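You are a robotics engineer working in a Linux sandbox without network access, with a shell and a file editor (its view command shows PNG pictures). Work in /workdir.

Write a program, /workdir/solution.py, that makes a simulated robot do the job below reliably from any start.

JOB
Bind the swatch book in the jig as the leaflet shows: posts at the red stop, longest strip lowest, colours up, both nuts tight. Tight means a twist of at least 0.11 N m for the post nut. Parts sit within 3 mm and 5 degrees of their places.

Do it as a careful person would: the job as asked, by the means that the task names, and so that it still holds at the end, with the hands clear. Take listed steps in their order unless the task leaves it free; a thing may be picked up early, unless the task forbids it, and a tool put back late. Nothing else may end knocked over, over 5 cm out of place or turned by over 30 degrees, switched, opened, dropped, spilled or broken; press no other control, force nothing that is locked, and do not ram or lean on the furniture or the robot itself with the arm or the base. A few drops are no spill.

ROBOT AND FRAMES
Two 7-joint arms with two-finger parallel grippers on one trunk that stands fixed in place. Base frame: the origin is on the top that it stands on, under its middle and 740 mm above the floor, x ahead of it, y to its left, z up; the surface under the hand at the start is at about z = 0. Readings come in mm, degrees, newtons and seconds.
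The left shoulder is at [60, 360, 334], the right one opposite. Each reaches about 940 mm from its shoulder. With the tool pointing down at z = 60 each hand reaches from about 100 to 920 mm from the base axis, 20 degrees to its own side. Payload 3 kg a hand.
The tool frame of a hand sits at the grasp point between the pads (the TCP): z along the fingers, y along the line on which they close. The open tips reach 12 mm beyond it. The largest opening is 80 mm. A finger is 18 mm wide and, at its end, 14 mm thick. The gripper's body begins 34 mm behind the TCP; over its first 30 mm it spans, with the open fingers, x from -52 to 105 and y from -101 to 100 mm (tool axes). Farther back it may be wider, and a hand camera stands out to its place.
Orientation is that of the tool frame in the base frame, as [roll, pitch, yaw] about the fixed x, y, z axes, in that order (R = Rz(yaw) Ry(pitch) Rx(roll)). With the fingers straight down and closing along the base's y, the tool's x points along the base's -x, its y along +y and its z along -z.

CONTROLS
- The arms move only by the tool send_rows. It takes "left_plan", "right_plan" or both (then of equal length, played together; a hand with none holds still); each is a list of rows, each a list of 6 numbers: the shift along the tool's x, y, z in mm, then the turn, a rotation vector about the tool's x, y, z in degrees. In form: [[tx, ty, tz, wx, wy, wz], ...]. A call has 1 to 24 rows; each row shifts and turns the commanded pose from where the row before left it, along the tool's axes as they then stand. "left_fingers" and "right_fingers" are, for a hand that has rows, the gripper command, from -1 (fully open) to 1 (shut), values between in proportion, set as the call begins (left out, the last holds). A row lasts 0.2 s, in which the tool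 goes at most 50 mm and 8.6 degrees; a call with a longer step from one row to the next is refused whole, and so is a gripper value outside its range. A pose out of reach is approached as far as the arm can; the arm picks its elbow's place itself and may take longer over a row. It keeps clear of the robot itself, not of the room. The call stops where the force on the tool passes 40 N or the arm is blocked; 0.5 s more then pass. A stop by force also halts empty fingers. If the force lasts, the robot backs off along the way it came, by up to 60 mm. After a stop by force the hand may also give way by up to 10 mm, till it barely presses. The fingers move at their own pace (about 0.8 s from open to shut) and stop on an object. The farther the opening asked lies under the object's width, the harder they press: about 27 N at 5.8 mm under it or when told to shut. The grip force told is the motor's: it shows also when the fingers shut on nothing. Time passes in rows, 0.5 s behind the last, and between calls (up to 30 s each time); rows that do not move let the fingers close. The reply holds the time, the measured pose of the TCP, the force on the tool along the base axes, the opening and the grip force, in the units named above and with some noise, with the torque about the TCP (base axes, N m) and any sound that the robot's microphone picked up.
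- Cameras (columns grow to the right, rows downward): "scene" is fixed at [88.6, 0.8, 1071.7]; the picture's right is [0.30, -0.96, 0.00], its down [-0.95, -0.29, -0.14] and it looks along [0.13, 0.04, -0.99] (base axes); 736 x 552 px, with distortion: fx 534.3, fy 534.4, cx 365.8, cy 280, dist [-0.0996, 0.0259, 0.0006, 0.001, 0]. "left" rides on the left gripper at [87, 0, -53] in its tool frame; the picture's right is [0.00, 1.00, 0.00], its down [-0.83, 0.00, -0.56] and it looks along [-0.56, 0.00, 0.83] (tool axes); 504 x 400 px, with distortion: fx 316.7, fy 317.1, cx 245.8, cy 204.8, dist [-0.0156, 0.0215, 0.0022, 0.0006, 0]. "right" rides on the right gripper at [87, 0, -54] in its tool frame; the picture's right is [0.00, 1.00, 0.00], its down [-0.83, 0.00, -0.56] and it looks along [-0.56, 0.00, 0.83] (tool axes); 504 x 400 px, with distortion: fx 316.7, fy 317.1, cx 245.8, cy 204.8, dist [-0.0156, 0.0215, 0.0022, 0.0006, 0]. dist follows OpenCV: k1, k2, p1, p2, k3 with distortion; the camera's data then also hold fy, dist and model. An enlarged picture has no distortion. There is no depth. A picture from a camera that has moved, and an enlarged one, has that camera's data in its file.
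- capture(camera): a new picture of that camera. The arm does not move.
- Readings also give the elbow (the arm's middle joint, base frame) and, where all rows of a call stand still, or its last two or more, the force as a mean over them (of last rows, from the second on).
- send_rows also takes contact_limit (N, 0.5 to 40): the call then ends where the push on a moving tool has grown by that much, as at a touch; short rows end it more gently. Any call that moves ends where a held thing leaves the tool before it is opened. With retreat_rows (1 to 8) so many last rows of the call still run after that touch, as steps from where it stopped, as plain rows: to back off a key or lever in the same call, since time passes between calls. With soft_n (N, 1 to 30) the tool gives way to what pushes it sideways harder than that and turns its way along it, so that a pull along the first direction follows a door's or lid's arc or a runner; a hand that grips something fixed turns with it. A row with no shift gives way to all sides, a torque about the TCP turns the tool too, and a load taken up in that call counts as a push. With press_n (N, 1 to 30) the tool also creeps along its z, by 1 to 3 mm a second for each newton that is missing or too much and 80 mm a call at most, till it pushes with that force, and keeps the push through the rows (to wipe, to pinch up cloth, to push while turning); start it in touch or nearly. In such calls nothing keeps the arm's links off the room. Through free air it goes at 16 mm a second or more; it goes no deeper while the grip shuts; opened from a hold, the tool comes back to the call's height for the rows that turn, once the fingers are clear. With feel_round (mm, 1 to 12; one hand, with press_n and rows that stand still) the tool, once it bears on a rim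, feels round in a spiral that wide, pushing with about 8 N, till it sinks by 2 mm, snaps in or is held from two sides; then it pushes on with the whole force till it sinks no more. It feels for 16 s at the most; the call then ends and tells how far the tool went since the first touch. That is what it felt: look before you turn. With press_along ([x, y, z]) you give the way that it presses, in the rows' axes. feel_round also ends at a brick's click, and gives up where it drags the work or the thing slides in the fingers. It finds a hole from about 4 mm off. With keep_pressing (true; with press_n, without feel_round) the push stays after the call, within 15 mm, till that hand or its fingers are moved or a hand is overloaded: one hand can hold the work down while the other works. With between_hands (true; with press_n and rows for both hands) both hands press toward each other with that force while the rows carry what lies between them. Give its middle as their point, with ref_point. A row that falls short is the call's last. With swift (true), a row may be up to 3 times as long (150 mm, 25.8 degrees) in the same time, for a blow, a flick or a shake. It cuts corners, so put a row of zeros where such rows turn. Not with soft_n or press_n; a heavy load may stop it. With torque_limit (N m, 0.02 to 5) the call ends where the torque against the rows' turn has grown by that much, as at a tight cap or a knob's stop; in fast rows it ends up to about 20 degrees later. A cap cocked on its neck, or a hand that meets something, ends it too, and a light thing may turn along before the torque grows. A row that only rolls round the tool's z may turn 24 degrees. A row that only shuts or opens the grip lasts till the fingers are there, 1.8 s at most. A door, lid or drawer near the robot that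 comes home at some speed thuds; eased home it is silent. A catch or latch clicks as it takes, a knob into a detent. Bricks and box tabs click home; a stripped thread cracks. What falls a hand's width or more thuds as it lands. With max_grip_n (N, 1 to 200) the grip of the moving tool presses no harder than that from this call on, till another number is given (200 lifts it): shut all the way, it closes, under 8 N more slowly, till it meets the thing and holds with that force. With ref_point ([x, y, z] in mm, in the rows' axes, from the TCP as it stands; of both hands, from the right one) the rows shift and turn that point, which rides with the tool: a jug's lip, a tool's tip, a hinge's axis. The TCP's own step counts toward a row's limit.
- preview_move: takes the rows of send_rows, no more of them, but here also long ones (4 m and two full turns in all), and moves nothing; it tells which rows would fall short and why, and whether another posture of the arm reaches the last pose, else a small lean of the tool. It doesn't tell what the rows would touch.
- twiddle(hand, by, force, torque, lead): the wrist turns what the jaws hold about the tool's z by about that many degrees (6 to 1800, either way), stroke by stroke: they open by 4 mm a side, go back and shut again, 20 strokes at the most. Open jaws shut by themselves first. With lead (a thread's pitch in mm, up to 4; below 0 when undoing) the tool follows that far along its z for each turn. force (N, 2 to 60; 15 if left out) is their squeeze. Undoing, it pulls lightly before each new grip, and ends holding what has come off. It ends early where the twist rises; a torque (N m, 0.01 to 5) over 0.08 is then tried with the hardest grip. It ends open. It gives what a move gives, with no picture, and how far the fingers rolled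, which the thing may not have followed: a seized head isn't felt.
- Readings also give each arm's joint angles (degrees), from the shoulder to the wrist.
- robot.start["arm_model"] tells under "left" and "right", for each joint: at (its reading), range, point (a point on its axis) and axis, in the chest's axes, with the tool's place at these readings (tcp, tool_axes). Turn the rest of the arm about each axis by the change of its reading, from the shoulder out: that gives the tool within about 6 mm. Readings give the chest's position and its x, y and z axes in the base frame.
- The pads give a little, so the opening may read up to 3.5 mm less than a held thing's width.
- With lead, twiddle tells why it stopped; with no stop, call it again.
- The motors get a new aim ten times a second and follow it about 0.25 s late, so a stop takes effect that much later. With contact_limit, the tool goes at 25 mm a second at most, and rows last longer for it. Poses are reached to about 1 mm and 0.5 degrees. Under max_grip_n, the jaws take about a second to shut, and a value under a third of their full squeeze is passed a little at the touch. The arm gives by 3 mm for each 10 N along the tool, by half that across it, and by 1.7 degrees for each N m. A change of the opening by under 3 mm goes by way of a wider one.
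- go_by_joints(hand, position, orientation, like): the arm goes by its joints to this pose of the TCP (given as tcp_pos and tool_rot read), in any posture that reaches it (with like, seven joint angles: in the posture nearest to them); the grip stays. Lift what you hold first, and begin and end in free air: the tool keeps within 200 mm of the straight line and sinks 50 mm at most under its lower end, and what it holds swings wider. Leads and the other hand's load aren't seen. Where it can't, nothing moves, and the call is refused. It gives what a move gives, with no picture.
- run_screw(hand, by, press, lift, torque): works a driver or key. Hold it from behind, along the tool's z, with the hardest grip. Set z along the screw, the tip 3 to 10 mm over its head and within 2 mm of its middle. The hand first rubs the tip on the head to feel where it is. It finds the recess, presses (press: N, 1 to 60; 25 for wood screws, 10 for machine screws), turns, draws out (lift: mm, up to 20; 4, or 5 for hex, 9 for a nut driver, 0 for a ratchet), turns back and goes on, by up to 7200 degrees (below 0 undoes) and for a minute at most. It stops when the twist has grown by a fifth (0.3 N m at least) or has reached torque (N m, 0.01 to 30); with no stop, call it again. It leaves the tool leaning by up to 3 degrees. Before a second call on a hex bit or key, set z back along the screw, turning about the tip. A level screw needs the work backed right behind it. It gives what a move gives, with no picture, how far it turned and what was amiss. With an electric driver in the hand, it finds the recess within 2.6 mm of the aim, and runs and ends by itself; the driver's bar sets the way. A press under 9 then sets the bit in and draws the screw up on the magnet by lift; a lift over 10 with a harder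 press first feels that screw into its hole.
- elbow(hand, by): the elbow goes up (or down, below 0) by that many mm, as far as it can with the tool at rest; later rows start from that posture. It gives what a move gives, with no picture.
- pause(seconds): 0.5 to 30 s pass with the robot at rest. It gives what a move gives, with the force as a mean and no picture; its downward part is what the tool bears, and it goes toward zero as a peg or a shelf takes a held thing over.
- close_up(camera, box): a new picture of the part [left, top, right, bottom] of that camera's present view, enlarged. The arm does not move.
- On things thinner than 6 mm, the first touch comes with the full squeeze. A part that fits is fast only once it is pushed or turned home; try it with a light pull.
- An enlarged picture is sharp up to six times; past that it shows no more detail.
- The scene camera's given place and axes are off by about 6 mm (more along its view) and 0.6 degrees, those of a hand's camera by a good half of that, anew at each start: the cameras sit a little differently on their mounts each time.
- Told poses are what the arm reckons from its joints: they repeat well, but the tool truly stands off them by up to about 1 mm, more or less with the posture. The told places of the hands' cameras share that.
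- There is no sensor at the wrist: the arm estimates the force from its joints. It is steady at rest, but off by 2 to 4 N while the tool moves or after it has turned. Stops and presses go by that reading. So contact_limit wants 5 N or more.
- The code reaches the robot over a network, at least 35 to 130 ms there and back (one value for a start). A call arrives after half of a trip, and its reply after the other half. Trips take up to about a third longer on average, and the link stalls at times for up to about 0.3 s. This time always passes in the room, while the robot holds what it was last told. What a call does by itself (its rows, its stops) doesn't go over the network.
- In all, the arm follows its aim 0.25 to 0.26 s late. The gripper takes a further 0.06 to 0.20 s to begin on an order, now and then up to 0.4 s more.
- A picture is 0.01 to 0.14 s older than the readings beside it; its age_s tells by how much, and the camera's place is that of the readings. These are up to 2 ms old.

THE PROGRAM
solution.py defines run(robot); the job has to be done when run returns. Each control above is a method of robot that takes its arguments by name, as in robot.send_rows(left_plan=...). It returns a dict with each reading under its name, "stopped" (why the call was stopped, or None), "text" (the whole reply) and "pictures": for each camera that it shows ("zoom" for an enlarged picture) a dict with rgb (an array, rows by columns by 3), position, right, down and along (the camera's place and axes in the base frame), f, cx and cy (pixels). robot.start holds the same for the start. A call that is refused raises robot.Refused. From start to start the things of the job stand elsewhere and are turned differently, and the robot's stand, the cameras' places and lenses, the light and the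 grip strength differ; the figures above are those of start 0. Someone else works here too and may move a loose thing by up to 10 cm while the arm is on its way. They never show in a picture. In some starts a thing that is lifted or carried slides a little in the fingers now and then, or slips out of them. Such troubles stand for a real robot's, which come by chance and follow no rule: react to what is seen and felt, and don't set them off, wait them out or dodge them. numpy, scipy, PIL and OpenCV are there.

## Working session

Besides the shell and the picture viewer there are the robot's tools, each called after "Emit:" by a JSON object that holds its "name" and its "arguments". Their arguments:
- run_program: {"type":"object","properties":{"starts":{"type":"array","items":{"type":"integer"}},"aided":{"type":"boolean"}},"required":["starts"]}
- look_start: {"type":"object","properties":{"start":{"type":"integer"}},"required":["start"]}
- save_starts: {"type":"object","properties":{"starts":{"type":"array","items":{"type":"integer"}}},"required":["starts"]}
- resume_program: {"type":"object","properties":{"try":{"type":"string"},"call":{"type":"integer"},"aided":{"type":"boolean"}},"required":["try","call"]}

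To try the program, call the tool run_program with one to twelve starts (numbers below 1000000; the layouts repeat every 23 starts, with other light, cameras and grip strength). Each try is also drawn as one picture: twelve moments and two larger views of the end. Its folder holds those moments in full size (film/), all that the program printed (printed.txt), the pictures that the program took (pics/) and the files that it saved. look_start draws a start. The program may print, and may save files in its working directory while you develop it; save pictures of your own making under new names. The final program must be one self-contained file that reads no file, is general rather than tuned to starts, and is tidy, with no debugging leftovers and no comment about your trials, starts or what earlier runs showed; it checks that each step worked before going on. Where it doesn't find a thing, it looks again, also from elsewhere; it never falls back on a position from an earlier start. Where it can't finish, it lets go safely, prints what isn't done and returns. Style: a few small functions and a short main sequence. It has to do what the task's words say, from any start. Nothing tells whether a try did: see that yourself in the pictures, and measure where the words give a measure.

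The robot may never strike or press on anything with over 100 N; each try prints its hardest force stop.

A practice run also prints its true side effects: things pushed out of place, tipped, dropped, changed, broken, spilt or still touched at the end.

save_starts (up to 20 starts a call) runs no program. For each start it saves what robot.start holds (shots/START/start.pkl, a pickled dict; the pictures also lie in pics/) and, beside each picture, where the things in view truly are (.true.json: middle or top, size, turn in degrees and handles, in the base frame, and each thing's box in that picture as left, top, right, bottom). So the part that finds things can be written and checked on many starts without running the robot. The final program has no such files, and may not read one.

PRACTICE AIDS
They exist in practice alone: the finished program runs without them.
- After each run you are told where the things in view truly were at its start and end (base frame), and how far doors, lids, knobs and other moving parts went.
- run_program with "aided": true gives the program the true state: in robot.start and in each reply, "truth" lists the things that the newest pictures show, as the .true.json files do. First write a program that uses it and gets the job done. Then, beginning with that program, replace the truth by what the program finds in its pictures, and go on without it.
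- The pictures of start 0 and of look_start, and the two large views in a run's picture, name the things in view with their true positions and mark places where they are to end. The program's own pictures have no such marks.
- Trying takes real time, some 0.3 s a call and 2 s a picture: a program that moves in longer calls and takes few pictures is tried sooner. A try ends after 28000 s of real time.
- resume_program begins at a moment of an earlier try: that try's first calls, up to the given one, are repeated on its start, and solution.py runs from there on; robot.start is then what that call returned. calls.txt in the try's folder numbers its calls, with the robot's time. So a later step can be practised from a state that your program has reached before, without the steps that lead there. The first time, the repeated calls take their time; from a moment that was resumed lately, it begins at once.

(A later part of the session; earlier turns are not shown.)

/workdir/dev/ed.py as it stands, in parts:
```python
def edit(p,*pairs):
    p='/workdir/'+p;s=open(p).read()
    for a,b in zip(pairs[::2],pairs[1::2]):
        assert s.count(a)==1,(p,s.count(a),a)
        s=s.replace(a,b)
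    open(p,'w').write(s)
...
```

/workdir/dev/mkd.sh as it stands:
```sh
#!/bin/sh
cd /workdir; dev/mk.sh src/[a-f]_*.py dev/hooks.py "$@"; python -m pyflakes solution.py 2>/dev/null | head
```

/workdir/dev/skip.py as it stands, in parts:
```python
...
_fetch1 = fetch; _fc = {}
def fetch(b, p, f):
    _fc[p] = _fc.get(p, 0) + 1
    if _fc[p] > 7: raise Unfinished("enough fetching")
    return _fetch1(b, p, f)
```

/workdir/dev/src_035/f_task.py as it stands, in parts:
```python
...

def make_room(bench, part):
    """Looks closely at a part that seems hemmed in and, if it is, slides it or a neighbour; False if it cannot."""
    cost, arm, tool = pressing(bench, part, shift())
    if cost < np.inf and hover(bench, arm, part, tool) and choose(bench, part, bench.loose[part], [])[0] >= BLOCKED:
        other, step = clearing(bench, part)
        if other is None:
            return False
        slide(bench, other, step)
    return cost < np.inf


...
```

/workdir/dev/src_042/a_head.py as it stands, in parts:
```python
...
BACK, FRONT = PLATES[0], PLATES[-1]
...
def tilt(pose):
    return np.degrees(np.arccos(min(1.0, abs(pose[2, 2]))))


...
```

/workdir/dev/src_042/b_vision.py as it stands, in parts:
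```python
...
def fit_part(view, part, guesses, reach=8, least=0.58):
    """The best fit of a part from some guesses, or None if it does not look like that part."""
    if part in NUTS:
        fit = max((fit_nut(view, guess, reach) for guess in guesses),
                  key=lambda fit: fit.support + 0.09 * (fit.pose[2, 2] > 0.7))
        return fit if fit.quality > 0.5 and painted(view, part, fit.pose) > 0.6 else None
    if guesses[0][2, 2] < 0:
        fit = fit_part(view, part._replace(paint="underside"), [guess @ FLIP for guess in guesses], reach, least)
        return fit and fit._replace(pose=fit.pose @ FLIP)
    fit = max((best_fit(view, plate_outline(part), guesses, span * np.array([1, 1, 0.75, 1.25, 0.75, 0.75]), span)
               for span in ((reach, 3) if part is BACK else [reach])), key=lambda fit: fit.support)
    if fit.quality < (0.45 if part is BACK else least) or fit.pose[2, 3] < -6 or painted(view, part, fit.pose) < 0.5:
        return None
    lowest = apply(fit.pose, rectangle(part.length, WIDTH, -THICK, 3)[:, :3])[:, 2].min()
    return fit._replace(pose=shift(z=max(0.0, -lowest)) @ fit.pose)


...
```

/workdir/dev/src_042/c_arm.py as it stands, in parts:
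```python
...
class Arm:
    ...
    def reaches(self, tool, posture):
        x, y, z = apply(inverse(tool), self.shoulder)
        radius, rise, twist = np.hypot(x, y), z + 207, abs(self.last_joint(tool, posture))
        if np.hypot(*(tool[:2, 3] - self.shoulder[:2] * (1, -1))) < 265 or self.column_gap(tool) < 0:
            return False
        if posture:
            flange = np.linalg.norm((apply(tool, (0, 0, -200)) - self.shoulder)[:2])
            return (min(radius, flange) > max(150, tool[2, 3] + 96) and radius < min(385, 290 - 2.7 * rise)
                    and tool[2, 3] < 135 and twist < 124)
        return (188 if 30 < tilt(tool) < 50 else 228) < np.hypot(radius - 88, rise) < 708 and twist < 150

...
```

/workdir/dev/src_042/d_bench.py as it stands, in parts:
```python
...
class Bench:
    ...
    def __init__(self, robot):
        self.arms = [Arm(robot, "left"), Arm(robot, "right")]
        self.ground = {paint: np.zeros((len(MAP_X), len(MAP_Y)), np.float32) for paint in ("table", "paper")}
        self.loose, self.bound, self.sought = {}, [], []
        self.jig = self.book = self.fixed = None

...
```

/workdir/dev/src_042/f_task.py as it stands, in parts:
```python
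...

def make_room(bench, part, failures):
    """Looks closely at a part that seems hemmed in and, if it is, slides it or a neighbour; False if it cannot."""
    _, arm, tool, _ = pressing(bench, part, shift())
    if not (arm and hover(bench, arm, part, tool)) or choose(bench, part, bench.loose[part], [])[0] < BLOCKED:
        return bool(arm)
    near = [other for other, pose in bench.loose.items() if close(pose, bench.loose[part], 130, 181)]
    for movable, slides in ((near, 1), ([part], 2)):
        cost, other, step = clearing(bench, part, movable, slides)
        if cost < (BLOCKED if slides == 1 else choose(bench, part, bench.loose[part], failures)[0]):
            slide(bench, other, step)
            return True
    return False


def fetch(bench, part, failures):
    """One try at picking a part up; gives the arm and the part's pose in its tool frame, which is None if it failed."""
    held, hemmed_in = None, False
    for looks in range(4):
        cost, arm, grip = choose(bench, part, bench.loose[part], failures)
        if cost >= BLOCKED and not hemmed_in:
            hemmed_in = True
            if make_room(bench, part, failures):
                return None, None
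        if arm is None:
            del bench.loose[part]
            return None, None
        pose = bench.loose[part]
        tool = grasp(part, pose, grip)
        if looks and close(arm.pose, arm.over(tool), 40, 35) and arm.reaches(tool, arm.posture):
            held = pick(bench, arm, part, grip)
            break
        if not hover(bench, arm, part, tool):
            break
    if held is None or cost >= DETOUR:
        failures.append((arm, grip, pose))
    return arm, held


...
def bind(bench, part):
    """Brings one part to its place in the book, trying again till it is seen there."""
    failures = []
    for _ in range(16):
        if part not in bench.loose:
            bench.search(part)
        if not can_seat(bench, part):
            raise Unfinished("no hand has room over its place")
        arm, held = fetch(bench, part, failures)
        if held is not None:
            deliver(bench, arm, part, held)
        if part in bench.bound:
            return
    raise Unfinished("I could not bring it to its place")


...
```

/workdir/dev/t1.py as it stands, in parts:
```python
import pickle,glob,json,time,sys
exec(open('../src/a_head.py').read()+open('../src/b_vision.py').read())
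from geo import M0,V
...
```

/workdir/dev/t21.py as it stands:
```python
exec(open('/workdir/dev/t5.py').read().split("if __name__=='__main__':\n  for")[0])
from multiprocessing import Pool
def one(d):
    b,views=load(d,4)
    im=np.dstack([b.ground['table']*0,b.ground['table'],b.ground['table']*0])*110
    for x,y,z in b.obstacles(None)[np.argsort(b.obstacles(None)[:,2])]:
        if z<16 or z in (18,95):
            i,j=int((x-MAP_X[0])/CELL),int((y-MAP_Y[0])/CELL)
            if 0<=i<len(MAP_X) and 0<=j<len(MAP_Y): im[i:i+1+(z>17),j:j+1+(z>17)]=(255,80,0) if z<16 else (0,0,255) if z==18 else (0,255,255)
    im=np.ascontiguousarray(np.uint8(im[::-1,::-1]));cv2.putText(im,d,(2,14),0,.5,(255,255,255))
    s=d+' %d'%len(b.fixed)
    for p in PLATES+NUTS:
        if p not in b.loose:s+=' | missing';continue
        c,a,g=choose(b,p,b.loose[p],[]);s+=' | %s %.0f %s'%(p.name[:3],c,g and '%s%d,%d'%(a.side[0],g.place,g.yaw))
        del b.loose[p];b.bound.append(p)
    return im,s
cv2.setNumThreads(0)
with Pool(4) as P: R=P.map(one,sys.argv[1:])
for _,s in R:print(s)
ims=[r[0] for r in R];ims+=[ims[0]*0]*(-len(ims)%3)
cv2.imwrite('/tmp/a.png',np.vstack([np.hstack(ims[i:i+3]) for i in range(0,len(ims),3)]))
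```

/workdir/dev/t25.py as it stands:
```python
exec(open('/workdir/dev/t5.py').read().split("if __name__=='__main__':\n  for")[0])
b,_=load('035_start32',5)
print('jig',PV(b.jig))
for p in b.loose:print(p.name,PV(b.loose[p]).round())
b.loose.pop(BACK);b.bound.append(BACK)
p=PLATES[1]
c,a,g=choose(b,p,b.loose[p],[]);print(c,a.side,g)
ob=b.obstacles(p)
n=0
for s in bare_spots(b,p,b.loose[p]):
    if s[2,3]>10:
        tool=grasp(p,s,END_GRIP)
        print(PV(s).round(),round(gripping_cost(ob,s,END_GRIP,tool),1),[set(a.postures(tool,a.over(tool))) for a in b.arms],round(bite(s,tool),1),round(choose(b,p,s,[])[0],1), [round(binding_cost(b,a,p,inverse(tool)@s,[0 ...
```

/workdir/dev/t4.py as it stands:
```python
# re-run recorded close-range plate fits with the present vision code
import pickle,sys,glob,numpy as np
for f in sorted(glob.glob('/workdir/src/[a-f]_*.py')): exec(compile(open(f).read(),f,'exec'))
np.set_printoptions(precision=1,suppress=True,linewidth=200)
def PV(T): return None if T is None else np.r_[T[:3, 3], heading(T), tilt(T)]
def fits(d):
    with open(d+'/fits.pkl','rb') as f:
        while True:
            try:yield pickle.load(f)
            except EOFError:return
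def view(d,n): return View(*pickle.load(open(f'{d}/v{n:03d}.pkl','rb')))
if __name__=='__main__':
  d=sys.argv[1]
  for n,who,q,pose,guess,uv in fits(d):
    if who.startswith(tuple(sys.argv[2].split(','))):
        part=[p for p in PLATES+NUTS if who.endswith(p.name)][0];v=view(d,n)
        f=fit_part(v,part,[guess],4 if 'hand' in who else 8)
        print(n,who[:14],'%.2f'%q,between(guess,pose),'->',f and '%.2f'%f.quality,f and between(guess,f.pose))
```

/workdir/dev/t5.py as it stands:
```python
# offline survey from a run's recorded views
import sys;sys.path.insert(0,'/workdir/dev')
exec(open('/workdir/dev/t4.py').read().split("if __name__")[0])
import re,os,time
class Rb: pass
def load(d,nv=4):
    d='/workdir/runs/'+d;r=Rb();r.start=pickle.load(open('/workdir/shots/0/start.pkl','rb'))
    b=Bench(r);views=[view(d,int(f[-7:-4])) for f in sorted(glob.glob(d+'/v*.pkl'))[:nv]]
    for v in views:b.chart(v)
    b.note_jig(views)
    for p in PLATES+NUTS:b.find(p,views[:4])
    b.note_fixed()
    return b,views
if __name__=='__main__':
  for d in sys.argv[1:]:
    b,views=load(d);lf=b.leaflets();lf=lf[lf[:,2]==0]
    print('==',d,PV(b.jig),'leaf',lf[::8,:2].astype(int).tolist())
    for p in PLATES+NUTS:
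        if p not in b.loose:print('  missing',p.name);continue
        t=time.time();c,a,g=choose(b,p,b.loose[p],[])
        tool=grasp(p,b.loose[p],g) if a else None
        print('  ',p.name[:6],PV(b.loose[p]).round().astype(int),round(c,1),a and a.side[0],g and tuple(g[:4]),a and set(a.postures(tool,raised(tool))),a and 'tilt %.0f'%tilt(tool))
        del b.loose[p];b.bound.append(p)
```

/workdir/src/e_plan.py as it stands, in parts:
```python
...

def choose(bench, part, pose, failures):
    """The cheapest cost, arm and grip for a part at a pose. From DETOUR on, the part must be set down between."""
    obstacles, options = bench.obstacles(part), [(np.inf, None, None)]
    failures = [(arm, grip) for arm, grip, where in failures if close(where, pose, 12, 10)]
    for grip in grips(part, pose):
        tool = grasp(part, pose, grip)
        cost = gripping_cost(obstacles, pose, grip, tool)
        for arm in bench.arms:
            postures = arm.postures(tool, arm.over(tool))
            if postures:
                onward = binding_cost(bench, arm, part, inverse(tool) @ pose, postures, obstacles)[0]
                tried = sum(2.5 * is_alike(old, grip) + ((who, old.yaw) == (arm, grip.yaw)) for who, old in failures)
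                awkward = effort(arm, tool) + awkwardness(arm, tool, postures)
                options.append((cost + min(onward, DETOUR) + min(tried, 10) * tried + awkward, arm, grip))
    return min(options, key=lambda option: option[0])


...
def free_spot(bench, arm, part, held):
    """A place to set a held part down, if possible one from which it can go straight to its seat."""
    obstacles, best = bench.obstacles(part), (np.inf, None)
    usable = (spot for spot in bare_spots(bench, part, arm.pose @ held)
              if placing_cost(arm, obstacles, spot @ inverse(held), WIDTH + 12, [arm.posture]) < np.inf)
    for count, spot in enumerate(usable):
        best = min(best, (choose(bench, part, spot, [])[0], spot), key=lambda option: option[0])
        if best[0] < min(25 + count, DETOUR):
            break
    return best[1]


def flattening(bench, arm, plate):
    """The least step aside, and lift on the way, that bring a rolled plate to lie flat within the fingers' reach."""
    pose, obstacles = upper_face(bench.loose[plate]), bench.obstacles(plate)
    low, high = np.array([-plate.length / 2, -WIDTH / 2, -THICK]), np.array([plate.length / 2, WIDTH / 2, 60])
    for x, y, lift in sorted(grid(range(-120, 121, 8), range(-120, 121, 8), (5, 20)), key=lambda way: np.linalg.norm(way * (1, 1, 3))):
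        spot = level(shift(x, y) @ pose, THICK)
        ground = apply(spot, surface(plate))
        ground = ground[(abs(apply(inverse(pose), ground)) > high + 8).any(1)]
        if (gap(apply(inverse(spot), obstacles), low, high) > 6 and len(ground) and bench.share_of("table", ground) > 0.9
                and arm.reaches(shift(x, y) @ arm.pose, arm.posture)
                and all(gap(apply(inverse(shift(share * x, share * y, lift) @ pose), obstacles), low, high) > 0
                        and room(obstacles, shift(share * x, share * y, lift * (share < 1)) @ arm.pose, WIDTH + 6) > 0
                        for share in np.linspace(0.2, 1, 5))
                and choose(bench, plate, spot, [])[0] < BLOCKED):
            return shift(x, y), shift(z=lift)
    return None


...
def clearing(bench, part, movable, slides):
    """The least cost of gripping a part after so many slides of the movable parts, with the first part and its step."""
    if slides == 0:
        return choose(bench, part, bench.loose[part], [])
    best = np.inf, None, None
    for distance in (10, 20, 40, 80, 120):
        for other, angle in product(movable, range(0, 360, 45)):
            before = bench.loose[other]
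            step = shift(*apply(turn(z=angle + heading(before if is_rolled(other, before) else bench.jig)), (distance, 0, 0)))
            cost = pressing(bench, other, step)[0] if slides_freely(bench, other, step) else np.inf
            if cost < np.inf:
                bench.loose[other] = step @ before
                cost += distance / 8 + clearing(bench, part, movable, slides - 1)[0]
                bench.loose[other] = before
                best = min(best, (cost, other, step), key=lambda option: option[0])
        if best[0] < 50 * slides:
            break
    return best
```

View /tmp/a.png

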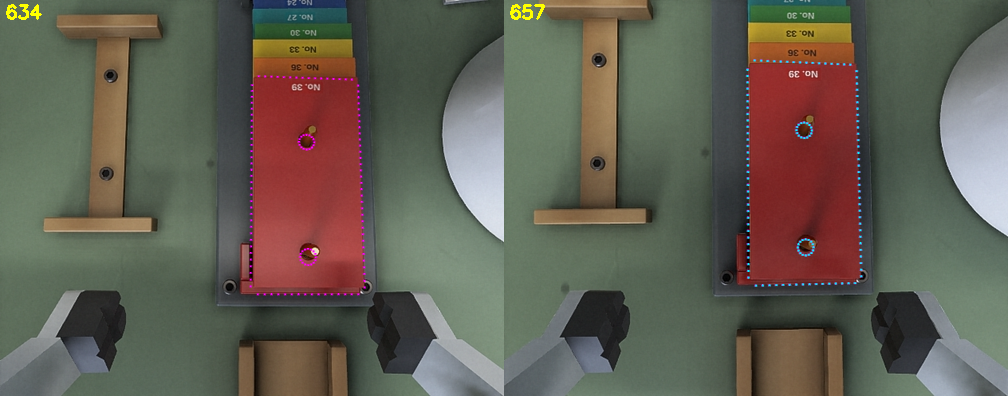

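```bash
cd /workdir && python - <<'E'
import sys;sys.path.insert(0,'dev')
from ed import *
edit('src/b_vision.py','for span in ((reach, 3) if part is BACK else [reach]))','for span in (reach, 3))')
edit('src/c_arm.py','and tool[2, 3] < 135 and twist < 124)','and tool[2, 3] < 135 and twist < 124 and tilt(tool) < 32)')
edit('src/d_bench.py','self.loose, self.bound, self.sought = {}, [], []','self.loose, self.bound, self.sought, self.failures = {}, [], [], []')
edit('src/e_plan.py','def choose(bench, part, pose, failures):','def choose(bench, part, pose):',
 'for arm, grip, where in failures if','for arm, grip, where in bench.failures if',
 '(choose(bench, part, spot, [])[0], spot)','(choose(bench, part, spot)[0], spot)',
 'choose(bench, plate, spot, [])','choose(bench, plate, spot)',
 'choose(bench, part, bench.loose[part], [])','choose(bench, part, bench.loose[part])')
edit('src/f_task.py','def make_room(bench, part, failures):','def make_room(bench, part):',
 'choose(bench, part, bench.loose[part], [])','choose(bench, part, bench.loose[part])',
 'else choose(bench, part, bench.loose[part], failures)[0]','else choose(bench, part, bench.loose[part])[0]',
 'def fetch(bench, part, failures):','def fetch(bench, part):',
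 'grip = choose(bench, part, bench.loose[part], failures)','grip = choose(bench, part, bench.loose[part])',
 'make_room(bench, part, failures):\n                return','make_room(bench, part):\n                return',
 '        failures.append((arm, grip, pose))','        bench.failures.append((arm, grip, pose))',
 '    failures = []\n','    bench.failures.clear()\n',
 'arm, held = fetch(bench, part, failures)','arm, held = fetch(bench, part)')
edit('dev/skip.py','def fetch(b, p, f):','def fetch(b, p):','_fetch1(b, p, f)','_fetch1(b, p)','> 7','> 9')
E
grep -n "failures\|, \[\])" src/*.py dev/hooks.py dev/stop1.py; grep -n "tilt" src/*.py | head -30; cat dev/stop1.py; grep -n "^665\|^66[0-9] " runs/043_start32/calls.txt | head; tail -3 runs/043_start32/calls.txt; head -3 runs/043_start32/calls.txt
```

```text
src/d_bench.py:49:        self.loose, self.bound, self.sought, self.failures = {}, [], [], []
src/e_plan.py:122:    failures = [(arm, grip) for arm, grip, where in bench.failures if close(where, pose, 12, 10)]
src/e_plan.py:130:                tried = sum(2.5 * is_alike(old, grip) + ((who, old.yaw) == (arm, grip.yaw)) for who, old in failures)
src/f_task.py:119:        bench.failures.append((arm, grip, pose))
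src/f_task.py:299:    bench.failures.clear()
src/a_head.py:102:def tilt(pose):
src/b_vision.py:318:    doubt = (reach, reach, 1, 0.3, 0.3, 0.1) if tilt(guess) < 45 else (1, reach, reach, 12, 0.3, 0.1)
src/c_arm.py:85:                    and tool[2, 3] < 135 and twist < 124 and tilt(tool) < 32)
src/c_arm.py:86:        return (188 if 30 < tilt(tool) < 50 else 228) < np.hypot(radius - 88, rise) < 708 and twist < 150
src/e_plan.py:13:        ways = [(180, -20, 0), (180, 0, 12), (0, 0, 35)] if tilt(pose) > 45 else [(yaw, 0, 0) for yaw in range(0, 360, 30)]
src/f_task.py:163:    if tilt(arm.pose) > 10:
src/f_task.py:181:        if tilt(arm.pose) > 30:


_bind1 = bind; _count = [0]
def bind(bench, part):
    if part in bench.bound: return
    if _count[0] >= 1: raise Unfinished("enough")
    _count[0] += 1; _bind1(bench, part)
_fetch1 = fetch; _fc = [0]
def fetch(*a):
    _fc[0] += 1
    if _fc[0] > 8: raise Unfinished("enough fetching")
    return _fetch1(*a)
660:660 1152.8 s close_up
661:661 1153.8 s send_rows
662:662 1154.6 s send_rows
663:663 1155.4 s send_rows
664:664 1156.3 s send_rows
665:665 1158.1 s send_rows
666:666 1159.8 s send_rows
667:667 1161.3 s send_rows
668:668 1161.4 s close_up
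669:669 1165.6 s send_rows
833 1466.5 s go_by_joints
834 1469.2 s go_by_joints
835 1471.6 s send_rows
1 5.4 s send_rows
2 7.0 s send_rows
3 10.5 s send_rows
```

```bash
cd /workdir && sed -i 's/,\[\])/)/g' dev/t5.py dev/t23.py dev/t25.py dev/t21.py && dev/mkd.sh && rm -rf dev/src_044 && cp -r src dev/src_044 && nproc
```

```text
2
```

Emit:
{"name": "run_program", "arguments": {"starts": [55,46,25,26,27,31,33,34]}}

```text
start 55: the program ran to its end; ended at 1900 s after 953 calls; force stops 0; side effects: none; picture: runs/044_start55/film.png
truly, at the start (base frame, mm): back cover middle [353.0, 261.0, 28.0], turned -60.0 degrees; colour strip middle [182.0, -58.0, 12.0], turned 11.0 degrees; colour strip middle [181.0, 735.0, 12.0], turned 3.0 degrees; colour strip middle [220.0, 575.0, 14.0], turned 0.0 degrees; colour strip middle [216.0, 644.0, 14.0], turned -2.0 degrees; colour strip middle [216.0, 131.0, 14.0], turned -2.0 degrees; colour strip middle [220.0, 50.0, 14.0], turned 0.0 degrees; colour strip middle [220.0, 500.0, 14.0], turned 0.0 degrees; front cover middle [83.0, 243.0, 2.0], turned 6.0 degrees; post nut middle [330.0, 130.0, 12.0], turned 137.0 degrees; post nut middle [444.0, 116.0, 12.0], turned 131.0 degrees; green ink can middle [585.0, 20.0, 46.0], turned -87.0 degrees; orange ink can middle [595.0, -115.0, 46.0], turned -80.0 degrees; keeper bar middle [285.0, -160.0, 15.0], turned 0.0 degrees; leaflet middle [562.0, 361.0, 133.0], turned -90.0 degrees
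truly, at the end (base frame, mm): back cover middle [221.0, 349.0, 35.0], turned -90.0 degrees; colour strip middle [220.0, 354.0, 22.0], turned -90.0 degrees; colour strip middle [221.0, 360.0, 24.0], turned -89.0 degrees; colour strip middle [221.0, 365.0, 27.0], turned -89.0 degrees; colour strip middle [221.0, 371.0, 30.0], turned -89.0 degrees; colour strip middle [221.0, 376.0, 33.0], turned -89.0 degrees; colour strip middle [221.0, 382.0, 36.0], turned -89.0 degrees; colour strip middle [221.0, 387.0, 39.0], turned -89.0 degrees; front cover middle [221.0, 393.0, 42.0], turned -89.0 degrees; post nut middle [221.0, 421.0, 55.0], turned -133.0 degrees; post nut middle [301.0, 239.0, 12.0], turned 35.0 degrees; rubber wheel middle [353.0, -641.0, 22.0], turned -90.0 degrees; brush wheel middle [353.0, -561.0, 22.0], turned -90.0 degrees; leaflet middle [554.0, -440.0, 133.0], turned -90.0 degrees
Stopped at: second nut (I could not bring it to its place). Not done: second nut, tightening the nuts.

start 46: the program ran to its end; ended at 947 s after 398 calls; force stops 0; side effects: none; picture: runs/044_start46/film.png
truly, at the start (base frame, mm): back cover middle [192.0, 58.0, 24.0], turned -69.0 degrees; colour strip middle [309.0, -377.0, 13.0], turned 9.0 degrees; colour strip middle [243.0, 382.0, 13.0], turned -10.0 degrees; colour strip middle [270.0, 223.0, 14.0], turned 0.0 degrees; colour strip middle [270.0, 300.0, 14.0], turned 0.0 degrees; colour strip middle [270.0, -225.0, 14.0], turned 0.0 degrees; colour strip middle [270.0, -300.0, 14.0], turned 0.0 degrees; colour strip middle [271.0, 153.0, 14.0], turned -2.0 degrees; front cover middle [180.0, -129.0, 2.0], turned -28.0 degrees; post nut middle [372.0, -265.0, 12.0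], turned 149.0 degrees; post nut middle [482.0, -248.0, 12.0], turned 140.0 degrees; leaflet middle [603.0, 0.0, 133.0], turned -90.0 degrees; green ink can middle [635.0, -330.0, 46.0], turned -87.0 degrees; orange ink can middle [645.0, -465.0, 46.0], turned -80.0 degrees; keeper bar middle [335.0, -510.0, 15.0], turned 0.0 degrees
truly, at the end (base frame, mm): back cover middle [270.0, -1.0, 35.0], turned -90.0 degrees; colour strip middle [270.0, 5.0, 21.0], turned -89.0 degrees; colour strip middle [270.0, 10.0, 24.0], turned -89.0 degrees; colour strip middle [270.0, 15.0, 27.0], turned -89.0 degrees; colour strip middle [270.0, 22.0, 30.0], turned -89.0 degrees; colour strip middle [270.0, 27.0, 33.0], turned -89.0 degrees; colour strip middle [270.0, 32.0, 36.0], turned -89.0 degrees; colour strip middle [270.0, 37.0, 39.0], turned -89.0 degrees; front cover middle [270.0, 43.0, 42.0], turned -89.0 degrees; post nut middle [270.0, 19.0, 55.0], turned -57.0 degrees; post nut middle [270.0, 71.0, 55.0], turned -32.0 degrees; plastic ball middle [197.0, -667.0, 16.0], turned -90.0 degrees; steel ball middle [197.0, -625.0, 16.0], turned -90.0 degrees; glass ball middle [197.0, -583.0, 16.0], turned -90.0 degrees; thumb nut middle [400.0, -658.0, 13.0], turned -180.0 degrees; thumb nut middle [400.0, -590.0, 13.0], turned -180.0 degrees
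The swatch book is bound.

start 25: the program ran to its end; ended at 1166 s after 480 calls; force stops 0; side effects: none; picture: runs/044_start25/film.png
truly, at the start (base frame, mm): back cover middle [389.0, 272.0, 28.0], turned 143.0 degrees; colour strip middle [321.0, -82.0, 11.0], turned -6.0 degrees; colour strip middle [276.0, 697.0, 14.0], turned -5.0 degrees; colour strip middle [237.0, 526.0, 12.0], turned -2.0 degrees; colour strip middle [270.0, 600.0, 14.0], turned 0.0 degrees; colour strip middle [270.0, 75.0, 14.0], turned 0.0 degrees; colour strip middle [270.0, 0.0, 14.0], turned 0.0 degrees; colour strip middle [277.0, 450.0, 14.0], turned -1.0 degrees; front cover middle [270.0, 150.0, 14.0], turned 0.0 degrees; post nut middle [359.0, 142.0, 12.0], turned 147.0 degrees; post nut middle [473.0, 70.0, 12.0], turned 55.0 degrees; green ink can middle [635.0, -30.0, 46.0], turned -87.0 degrees; leaflet middle [604.0, 300.0, 133.0], turned -90.0 degrees; orange ink can middle [645.0, -165.0, 46.0], turned -80.0 degrees
truly, at the end (base frame, mm): back cover middle [270.0, 300.0, 35.0], turned -90.0 degrees; colour strip middle [270.0, 306.0, 22.0], turned -90.0 degrees; colour strip middle [270.0, 311.0, 24.0], turned -90.0 degrees; colour strip middle [270.0, 317.0, 27.0], turned -90.0 degrees; colour strip middle [270.0, 322.0, 30.0], turned -90.0 degrees; colour strip middle [270.0, 327.0, 33.0], turned -90.0 degrees; colour strip middle [269.0, 333.0, 36.0], turned -90.0 degrees; colour strip middle [270.0, 339.0, 39.0], turned -89.0 degrees; front cover middle [269.0, 344.0, 42.0], turned -89.0 degrees; post nut middle [270.0, 372.0, 55.0], turned -87.0 degrees; post nut middle [270.0, 320.0, 55.0], turned -178.0 degrees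; rubber wheel middle [403.0, -691.0, 22.0], turned -90.0 degrees; brush wheel middle [403.0, -611.0, 22.0], turned -90.0 degrees
The swatch book is bound.

start 26: the program ran to its end; ended at 1447 s after 616 calls; force stops 0; side effects: none; picture: runs/044_start26/film.png
truly, at the start (base frame, mm): back cover middle [429.0, 599.0, 19.0], turned 88.0 degrees; colour strip middle [333.0, -13.0, 8.0], turned 19.0 degrees; colour strip middle [228.0, 805.0, 11.0], turned 8.0 degrees; colour strip middle [270.0, 625.0, 14.0], turned 0.0 degrees; colour strip middle [268.0, 711.0, 14.0], turned -1.0 degrees; colour strip middle [270.0, 175.0, 14.0], turned 0.0 degrees; colour strip middle [266.0, 109.0, 14.0], turned 0.0 degrees; colour strip middle [270.0, 550.0, 14.0], turned 0.0 degrees; front cover middle [383.0, 284.0, 2.0], turned 13.0 degrees; post nut middle [442.0, 203.0, 12.0], turned -119.0 degrees; post nut middle [369.0, 143.0, 12.0], turned -21.0 degrees; leaflet middle [590.0, 363.0, 133.0], turned -88.0 degrees; green ink can middle [635.0, 70.0, 46.0], turned -87.0 degrees; orange ink can middle [645.0, -65.0, 46.0], turned -80.0 degrees; keeper bar middle [335.0, -110.0, 15.0], turned 0.0 degrees; thumb nut middle [400.0, -190.0, 13.0], turned 180.0 degrees
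truly, at the end (base frame, mm): back cover middle [270.0, 400.0, 35.0], turned -90.0 degrees; colour strip middle [271.0, 405.0, 22.0], turned -90.0 degrees; colour strip middle [270.0, 411.0, 24.0], turned -90.0 degrees; colour strip middle [271.0, 416.0, 27.0], turned -90.0 degrees; colour strip middle [270.0, 422.0, 30.0], turned -90.0 degrees; colour strip middle [270.0, 427.0, 33.0], turned -90.0 degrees; colour strip middle [270.0, 433.0, 36.0], turned -90.0 degrees; colour strip middle [271.0, 438.0, 39.0], turned -90.0 degrees; front cover middle [270.0, 444.0, 42.0], turned -90.0 degrees; post nut middle [270.0, 420.0, 55.0], turned 36.0 degrees; post nut middle [270.0, 472.0, 55.0], turned -140.0 degrees; rubber wheel middle [403.0, -591.0, 22.0], turned -90.0 degrees; brush wheel middle [403.0, -511.0, 22.0], turned -90.0 degrees
The swatch book is bound.

start 27: the program ran to its end; ended at 1197 s after 507 calls; force stops 0; side effects: none; picture: runs/044_start27/film.png
truly, at the start (base frame, mm): back cover middle [364.0, 453.0, 25.0], turned -104.0 degrees; colour strip middle [253.0, -108.0, 11.0], turned -10.0 degrees; colour strip middle [335.0, 700.0, 10.0], turned -12.0 degrees; colour strip middle [270.0, 525.0, 14.0], turned 0.0 degrees; colour strip middle [270.0, 600.0, 14.0], turned 0.0 degrees; colour strip middle [270.0, 75.0, 14.0], turned 0.0 degrees; colour strip middle [270.0, 0.0, 14.0], turned 0.0 degrees; colour strip middle [270.0, 450.0, 14.0], turned 0.0 degrees; front cover middle [274.0, 151.0, 14.0], turned 2.0 degrees; post nut middle [430.0, 171.0, 12.0], turned 143.0 degrees; post nut middle [384.0, 125.0, 12.0], turned -171.0 degrees; green ink can middle [635.0, -30.0, 46.0], turned -87.0 degrees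; leaflet middle [584.0, 340.0, 133.0], turned -91.0 degrees; orange ink can middle [645.0, -165.0, 46.0], turned -80.0 degrees; keeper bar middle [335.0, -210.0, 15.0], turned 0.0 degrees
truly, at the end (base frame, mm): back cover middle [270.0, 300.0, 35.0], turned -90.0 degrees; colour strip middle [271.0, 305.0, 22.0], turned -90.0 degrees; colour strip middle [269.0, 310.0, 24.0], turned -90.0 degrees; colour strip middle [270.0, 316.0, 27.0], turned -90.0 degrees; colour strip middle [270.0, 321.0, 30.0], turned -90.0 degrees; colour strip middle [270.0, 327.0, 33.0], turned -90.0 degrees; colour strip middle [269.0, 332.0, 36.0], turned -90.0 degrees; colour strip middle [270.0, 338.0, 39.0], turned -90.0 degrees; front cover middle [270.0, 343.0, 42.0], turned -90.0 degrees; post nut middle [270.0, 320.0, 55.0], turned -101.0 degrees; post nut middle [269.0, 372.0, 55.0], turned -16.0 degrees; rubber wheel middle [403.0, -691.0, 22.0], turned -90.0 degrees; brush wheel middle [403.0, -611.0, 22.0], turned -90.0 degrees; plastic ball middle [197.0, -367.0, 16.0], turned -90.0 degrees
The swatch book is bound.

start 31: the program ran to its end; ended at 1210 s after 508 calls; force stops 0; side effects: none; picture: runs/044_start31/film.png
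truly, at the start (base frame, mm): back cover middle [412.0, 556.0, 19.0], turned 40.0 degrees; colour strip middle [304.0, 17.0, 13.0], turned 3.0 degrees; colour strip middle [274.0, 766.0, 14.0], turned 0.0 degrees; colour strip middle [270.0, 625.0, 14.0], turned 0.0 degrees; colour strip middle [270.0, 700.0, 14.0], turned 0.0 degrees; colour strip middle [270.0, 175.0, 14.0], turned 0.0 degrees; colour strip middle [270.0, 100.0, 14.0], turned 0.0 degrees; colour strip middle [152.0, 491.0, 2.0], turned 0.0 degrees; front cover middle [270.0, 250.0, 14.0], turned 0.0 degrees; post nut middle [369.0, 296.0, 12.0], turned -6.0 degrees; post nut middle [433.0, 149.0, 12.0], turned 125.0 degrees; green ink can middle [635.0, 70.0, 46.0], turned -87.0 degrees; orange ink can middle [645.0, -65.0, 46.0], turned -80.0 degrees
truly, at the end (base frame, mm): back cover middle [270.0, 400.0, 35.0], turned -90.0 degrees; colour strip middle [270.0, 406.0, 21.0], turned -90.0 degrees; colour strip middle [271.0, 412.0, 24.0], turned -90.0 degrees; colour strip middle [271.0, 416.0, 27.0], turned -90.0 degrees; colour strip middle [270.0, 422.0, 30.0], turned -90.0 degrees; colour strip middle [270.0, 427.0, 33.0], turned -90.0 degrees; colour strip middle [269.0, 433.0, 36.0], turned -90.0 degrees; colour strip middle [270.0, 438.0, 39.0], turned -90.0 degrees; front cover middle [270.0, 444.0, 42.0], turned -90.0 degrees; post nut middle [270.0, 472.0, 55.0], turned 62.0 degrees; post nut middle [270.0, 420.0, 55.0], turned -144.0 degrees; rubber wheel middle [403.0, -591.0, 22.0], turned -90.0 degrees; brush wheel middle [403.0, -511.0, 22.0], turned -90.0 degrees
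The swatch book is bound.

start 33: the program ran to its end; ended at 959 s after 399 calls; force stops 0; side effects: none; picture: runs/044_start33/film.png
truly, at the start (base frame, mm): back cover middle [377.0, 216.0, 26.0], turned 110.0 degrees; colour strip middle [280.0, -308.0, 12.0], turned 14.0 degrees; colour strip middle [215.0, 515.0, 9.0], turned 2.0 degrees; colour strip middle [270.0, 325.0, 14.0], turned 0.0 degrees; colour strip middle [268.0, 406.0, 14.0], turned 2.0 degrees; colour strip middle [270.0, -125.0, 14.0], turned 0.0 degrees; colour strip middle [270.0, -200.0, 14.0], turned 0.0 degrees; colour strip middle [270.0, 250.0, 14.0], turned 0.0 degrees; front cover middle [276.0, -51.0, 14.0], turned -3.0 degrees; post nut middle [475.0, -154.0, 12.0], turned -64.0 degrees; post nut middle [417.0, -246.0, 12.0], turned -36.0 degrees; leaflet middle [583.0, 198.0, 133.0], turned -96.0 degrees; green ink can middle [635.0, -230.0, 46.0], turned -87.0 degrees
truly, at the end (base frame, mm): back cover middle [270.0, 100.0, 35.0], turned -90.0 degrees; colour strip middle [271.0, 105.0, 22.0], turned -89.0 degrees; colour strip middle [270.0, 111.0, 24.0], turned -89.0 degrees; colour strip middle [270.0, 116.0, 27.0], turned -89.0 degrees; colour strip middle [270.0, 122.0, 30.0], turned -89.0 degrees; colour strip middle [270.0, 128.0, 33.0], turned -90.0 degrees; colour strip middle [270.0, 134.0, 36.0], turned -90.0 degrees; colour strip middle [270.0, 138.0, 39.0], turned -90.0 degrees; front cover middle [269.0, 144.0, 42.0], turned -89.0 degrees; post nut middle [269.0, 172.0, 55.0], turned 96.0 degrees; post nut middle [270.0, 120.0, 55.0], turned 120.0 degrees; thumb nut middle [400.0, -558.0, 13.0], turned -180.0 degrees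; brush wheel middle [403.0, -811.0, 22.0], turned -90.0 degrees; thumb nut middle [400.0, -490.0, 13.0], turned -180.0 degrees; rubber wheel middle [403.0, -891.0, 22.0], turned -90.0 degrees; keeper bar middle [335.0, -410.0, 15.0], turned 0.0 degrees
The swatch book is bound.

start 34: the program ran to its end; ended at 948 s after 404 calls; force stops 0; side effects: none; picture: runs/044_start34/film.png
truly, at the start (base frame, mm): back cover middle [420.0, 159.0, 19.0], turned 128.0 degrees; colour strip middle [238.0, -410.0, 10.0], turned -9.0 degrees; colour strip middle [278.0, 370.0, 14.0], turned 2.0 degrees; colour strip middle [270.0, 225.0, 14.0], turned 0.0 degrees; colour strip middle [270.0, 300.0, 14.0], turned 0.0 degrees; colour strip middle [268.0, -219.0, 14.0], turned 2.0 degrees; colour strip middle [263.0, -297.0, 14.0], turned 0.0 degrees; colour strip middle [270.0, 150.0, 14.0], turned 0.0 degrees; front cover middle [270.0, -150.0, 14.0], turned 0.0 degrees; post nut middle [380.0, -213.0, 12.0], turned 143.0 degrees; post nut middle [420.0, -320.0, 12.0], turned 179.0 degrees; green ink can middle [635.0, -330.0, 46.0], turned -87.0 degrees; leaflet middle [606.0, 38.0, 133.0], turned -91.0 degrees; orange ink can middle [645.0, -465.0, 46.0], turned -80.0 degrees; keeper bar middle [335.0, -510.0, 15.0], turned 0.0 degrees
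truly, at the end (base frame, mm): back cover middle [270.0, -1.0, 35.0], turned -90.0 degrees; colour strip middle [270.0, 5.0, 22.0], turned -89.0 degrees; colour strip middle [270.0, 10.0, 24.0], turned -89.0 degrees; colour strip middle [270.0, 16.0, 27.0], turned -90.0 degrees; colour strip middle [270.0, 21.0, 30.0], turned -89.0 degrees; colour strip middle [270.0, 27.0, 33.0], turned -90.0 degrees; colour strip middle [270.0, 32.0, 36.0], turned -90.0 degrees; colour strip middle [269.0, 37.0, 39.0], turned -90.0 degrees; front cover middle [269.0, 43.0, 42.0], turned -89.0 degrees; post nut middle [270.0, 19.0, 55.0], turned 115.0 degrees; post nut middle [269.0, 71.0, 55.0], turned 35.0 degrees; plastic ball middle [197.0, -667.0, 16.0], turned -90.0 degrees; steel ball middle [197.0, -625.0, 16.0], turned -90.0 degrees; thumb nut middle [400.0, -658.0, 13.0], turned 180.0 degrees; thumb nut middle [400.0, -590.0, 13.0], turned 180.0 degrees; keeper bar middle [335.0, -510.0, 15.0], turned 0.0 degrees
The swatch book is bound.
```

```bash
cd /workdir; python dev/sm.py 044_start55 044_start46 044_start25 044_start26 044_start27 044_start31 044_start33 044_start34; grep -n "=====" runs/044_start55/log.txt
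```

```text
044_start55 | bac@0:l-1 pur@47:l0,setdown67,l0 blu@94:l0,setdown115,l0 tea@147:l1,setdown176,l0 gre@210:l0 yel@244:r0,setdown268,l0 ora@298:l0,setdown320,l0 red@348:l1,setdown374,l0 fro@411:slide432,make_room432,l-1,setdown460,l0 fir@490:l0,T2192 sec@587:l0,short616,short617,STOP618,SCREW_ON618,setdown622,l-1,short639,SCREW_ON639,setdown643,l-1,short660,SCREW_ON660.. | end 953 137.3
044_start46 | bac@0:r0 pur@39:r1 blu@75:l1 tea@112:l1 gre@146:l1 yel@180:r-1 ora@220:r-1 red@254:r0 fro@279:r-1!,r-1 fir@322:r0,T2163 sec@354:r0,T2195,T2,T2 | end 398 57.77
044_start25 | bac@0:l0 pur@52:l0 blu@91:l0 tea@127:l-1 gre@157:l-1 yel@183:l-1 ora@208:l0 red@242:l1 fro@269:l-1 fir@300:l-1,T2140 sec@374:l0,T2162,T2,T2 | end 480 60.84
044_start26 | bac@0:l0 pur@48:lay_flat65,l0!,l0 blu@97:l0!,l0!,l0!,l0!,lay_flat162,l0!,l0 tea@195:l1 gre@233:l0 yel@267:slide278,make_room278,l-1 ora@330:l1 red@369:l-1 fro@406:l1 fir@445:l-1,T2182 sec@518:l0,T2211,T2,T2 | end 616 88.54
044_start27 | bac@0:l0,l1 pur@74:l0!,l0 blu@122:l0 tea@157:l-1 gre@182:l-1 yel@208:l-1 ora@233:l0 red@272:l-1 fro@297:l-1 fir@324:l0,T2162 sec@409:l0,T2177,T2,T12 | end 507 60.02
044_start31 | bac@0:l0 pur@52:l0 blu@87:slide98,make_room98,l0 tea@130:l-1 gre@155:l0 yel@189:STOP200,l-1!,l-1 ora@238:l1 red@277:l-1 fro@302:l-1 fir@339:l1,T2146 sec@410:l0,T2178,T2,T2 | end 508 68.39
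044_start33 | bac@0:r0 pur@44:r1 blu@80:lay_flat97,l1,setdown110,l0 tea@147:l1 gre@173:l1 yel@198:r0 ora@231:l0 red@267:r0 fro@298:r0 fir@323:r0,T2162 sec@355:r0,T2162,T2,T3 | end 399 62.40
044_start34 | bac@0:r0 pur@39:lay_flat58,r1!,r1 blu@90:l1 tea@129:l1 gre@163:l1 yel@197:r-1 ora@234:r-1 red@269:r0 fro@294:l0 fir@322:l0,T2178 sec@353:l0,T2171,T2,T2 | end 404 58.49
1:[0 0s] ===== back cover
142:[47 122s] ===== purple strip
214:[94 195s] ===== blue strip
291:[147 274s] ===== teal strip
382:[210 376s] ===== green strip
431:[244 424s] ===== yellow strip
510:[298 519s] ===== orange strip
585:[348 599s] ===== red strip
673:[411 694s] ===== front cover
783:[490 844s] ===== first nut
892:[587 1383s] ===== second nut
```

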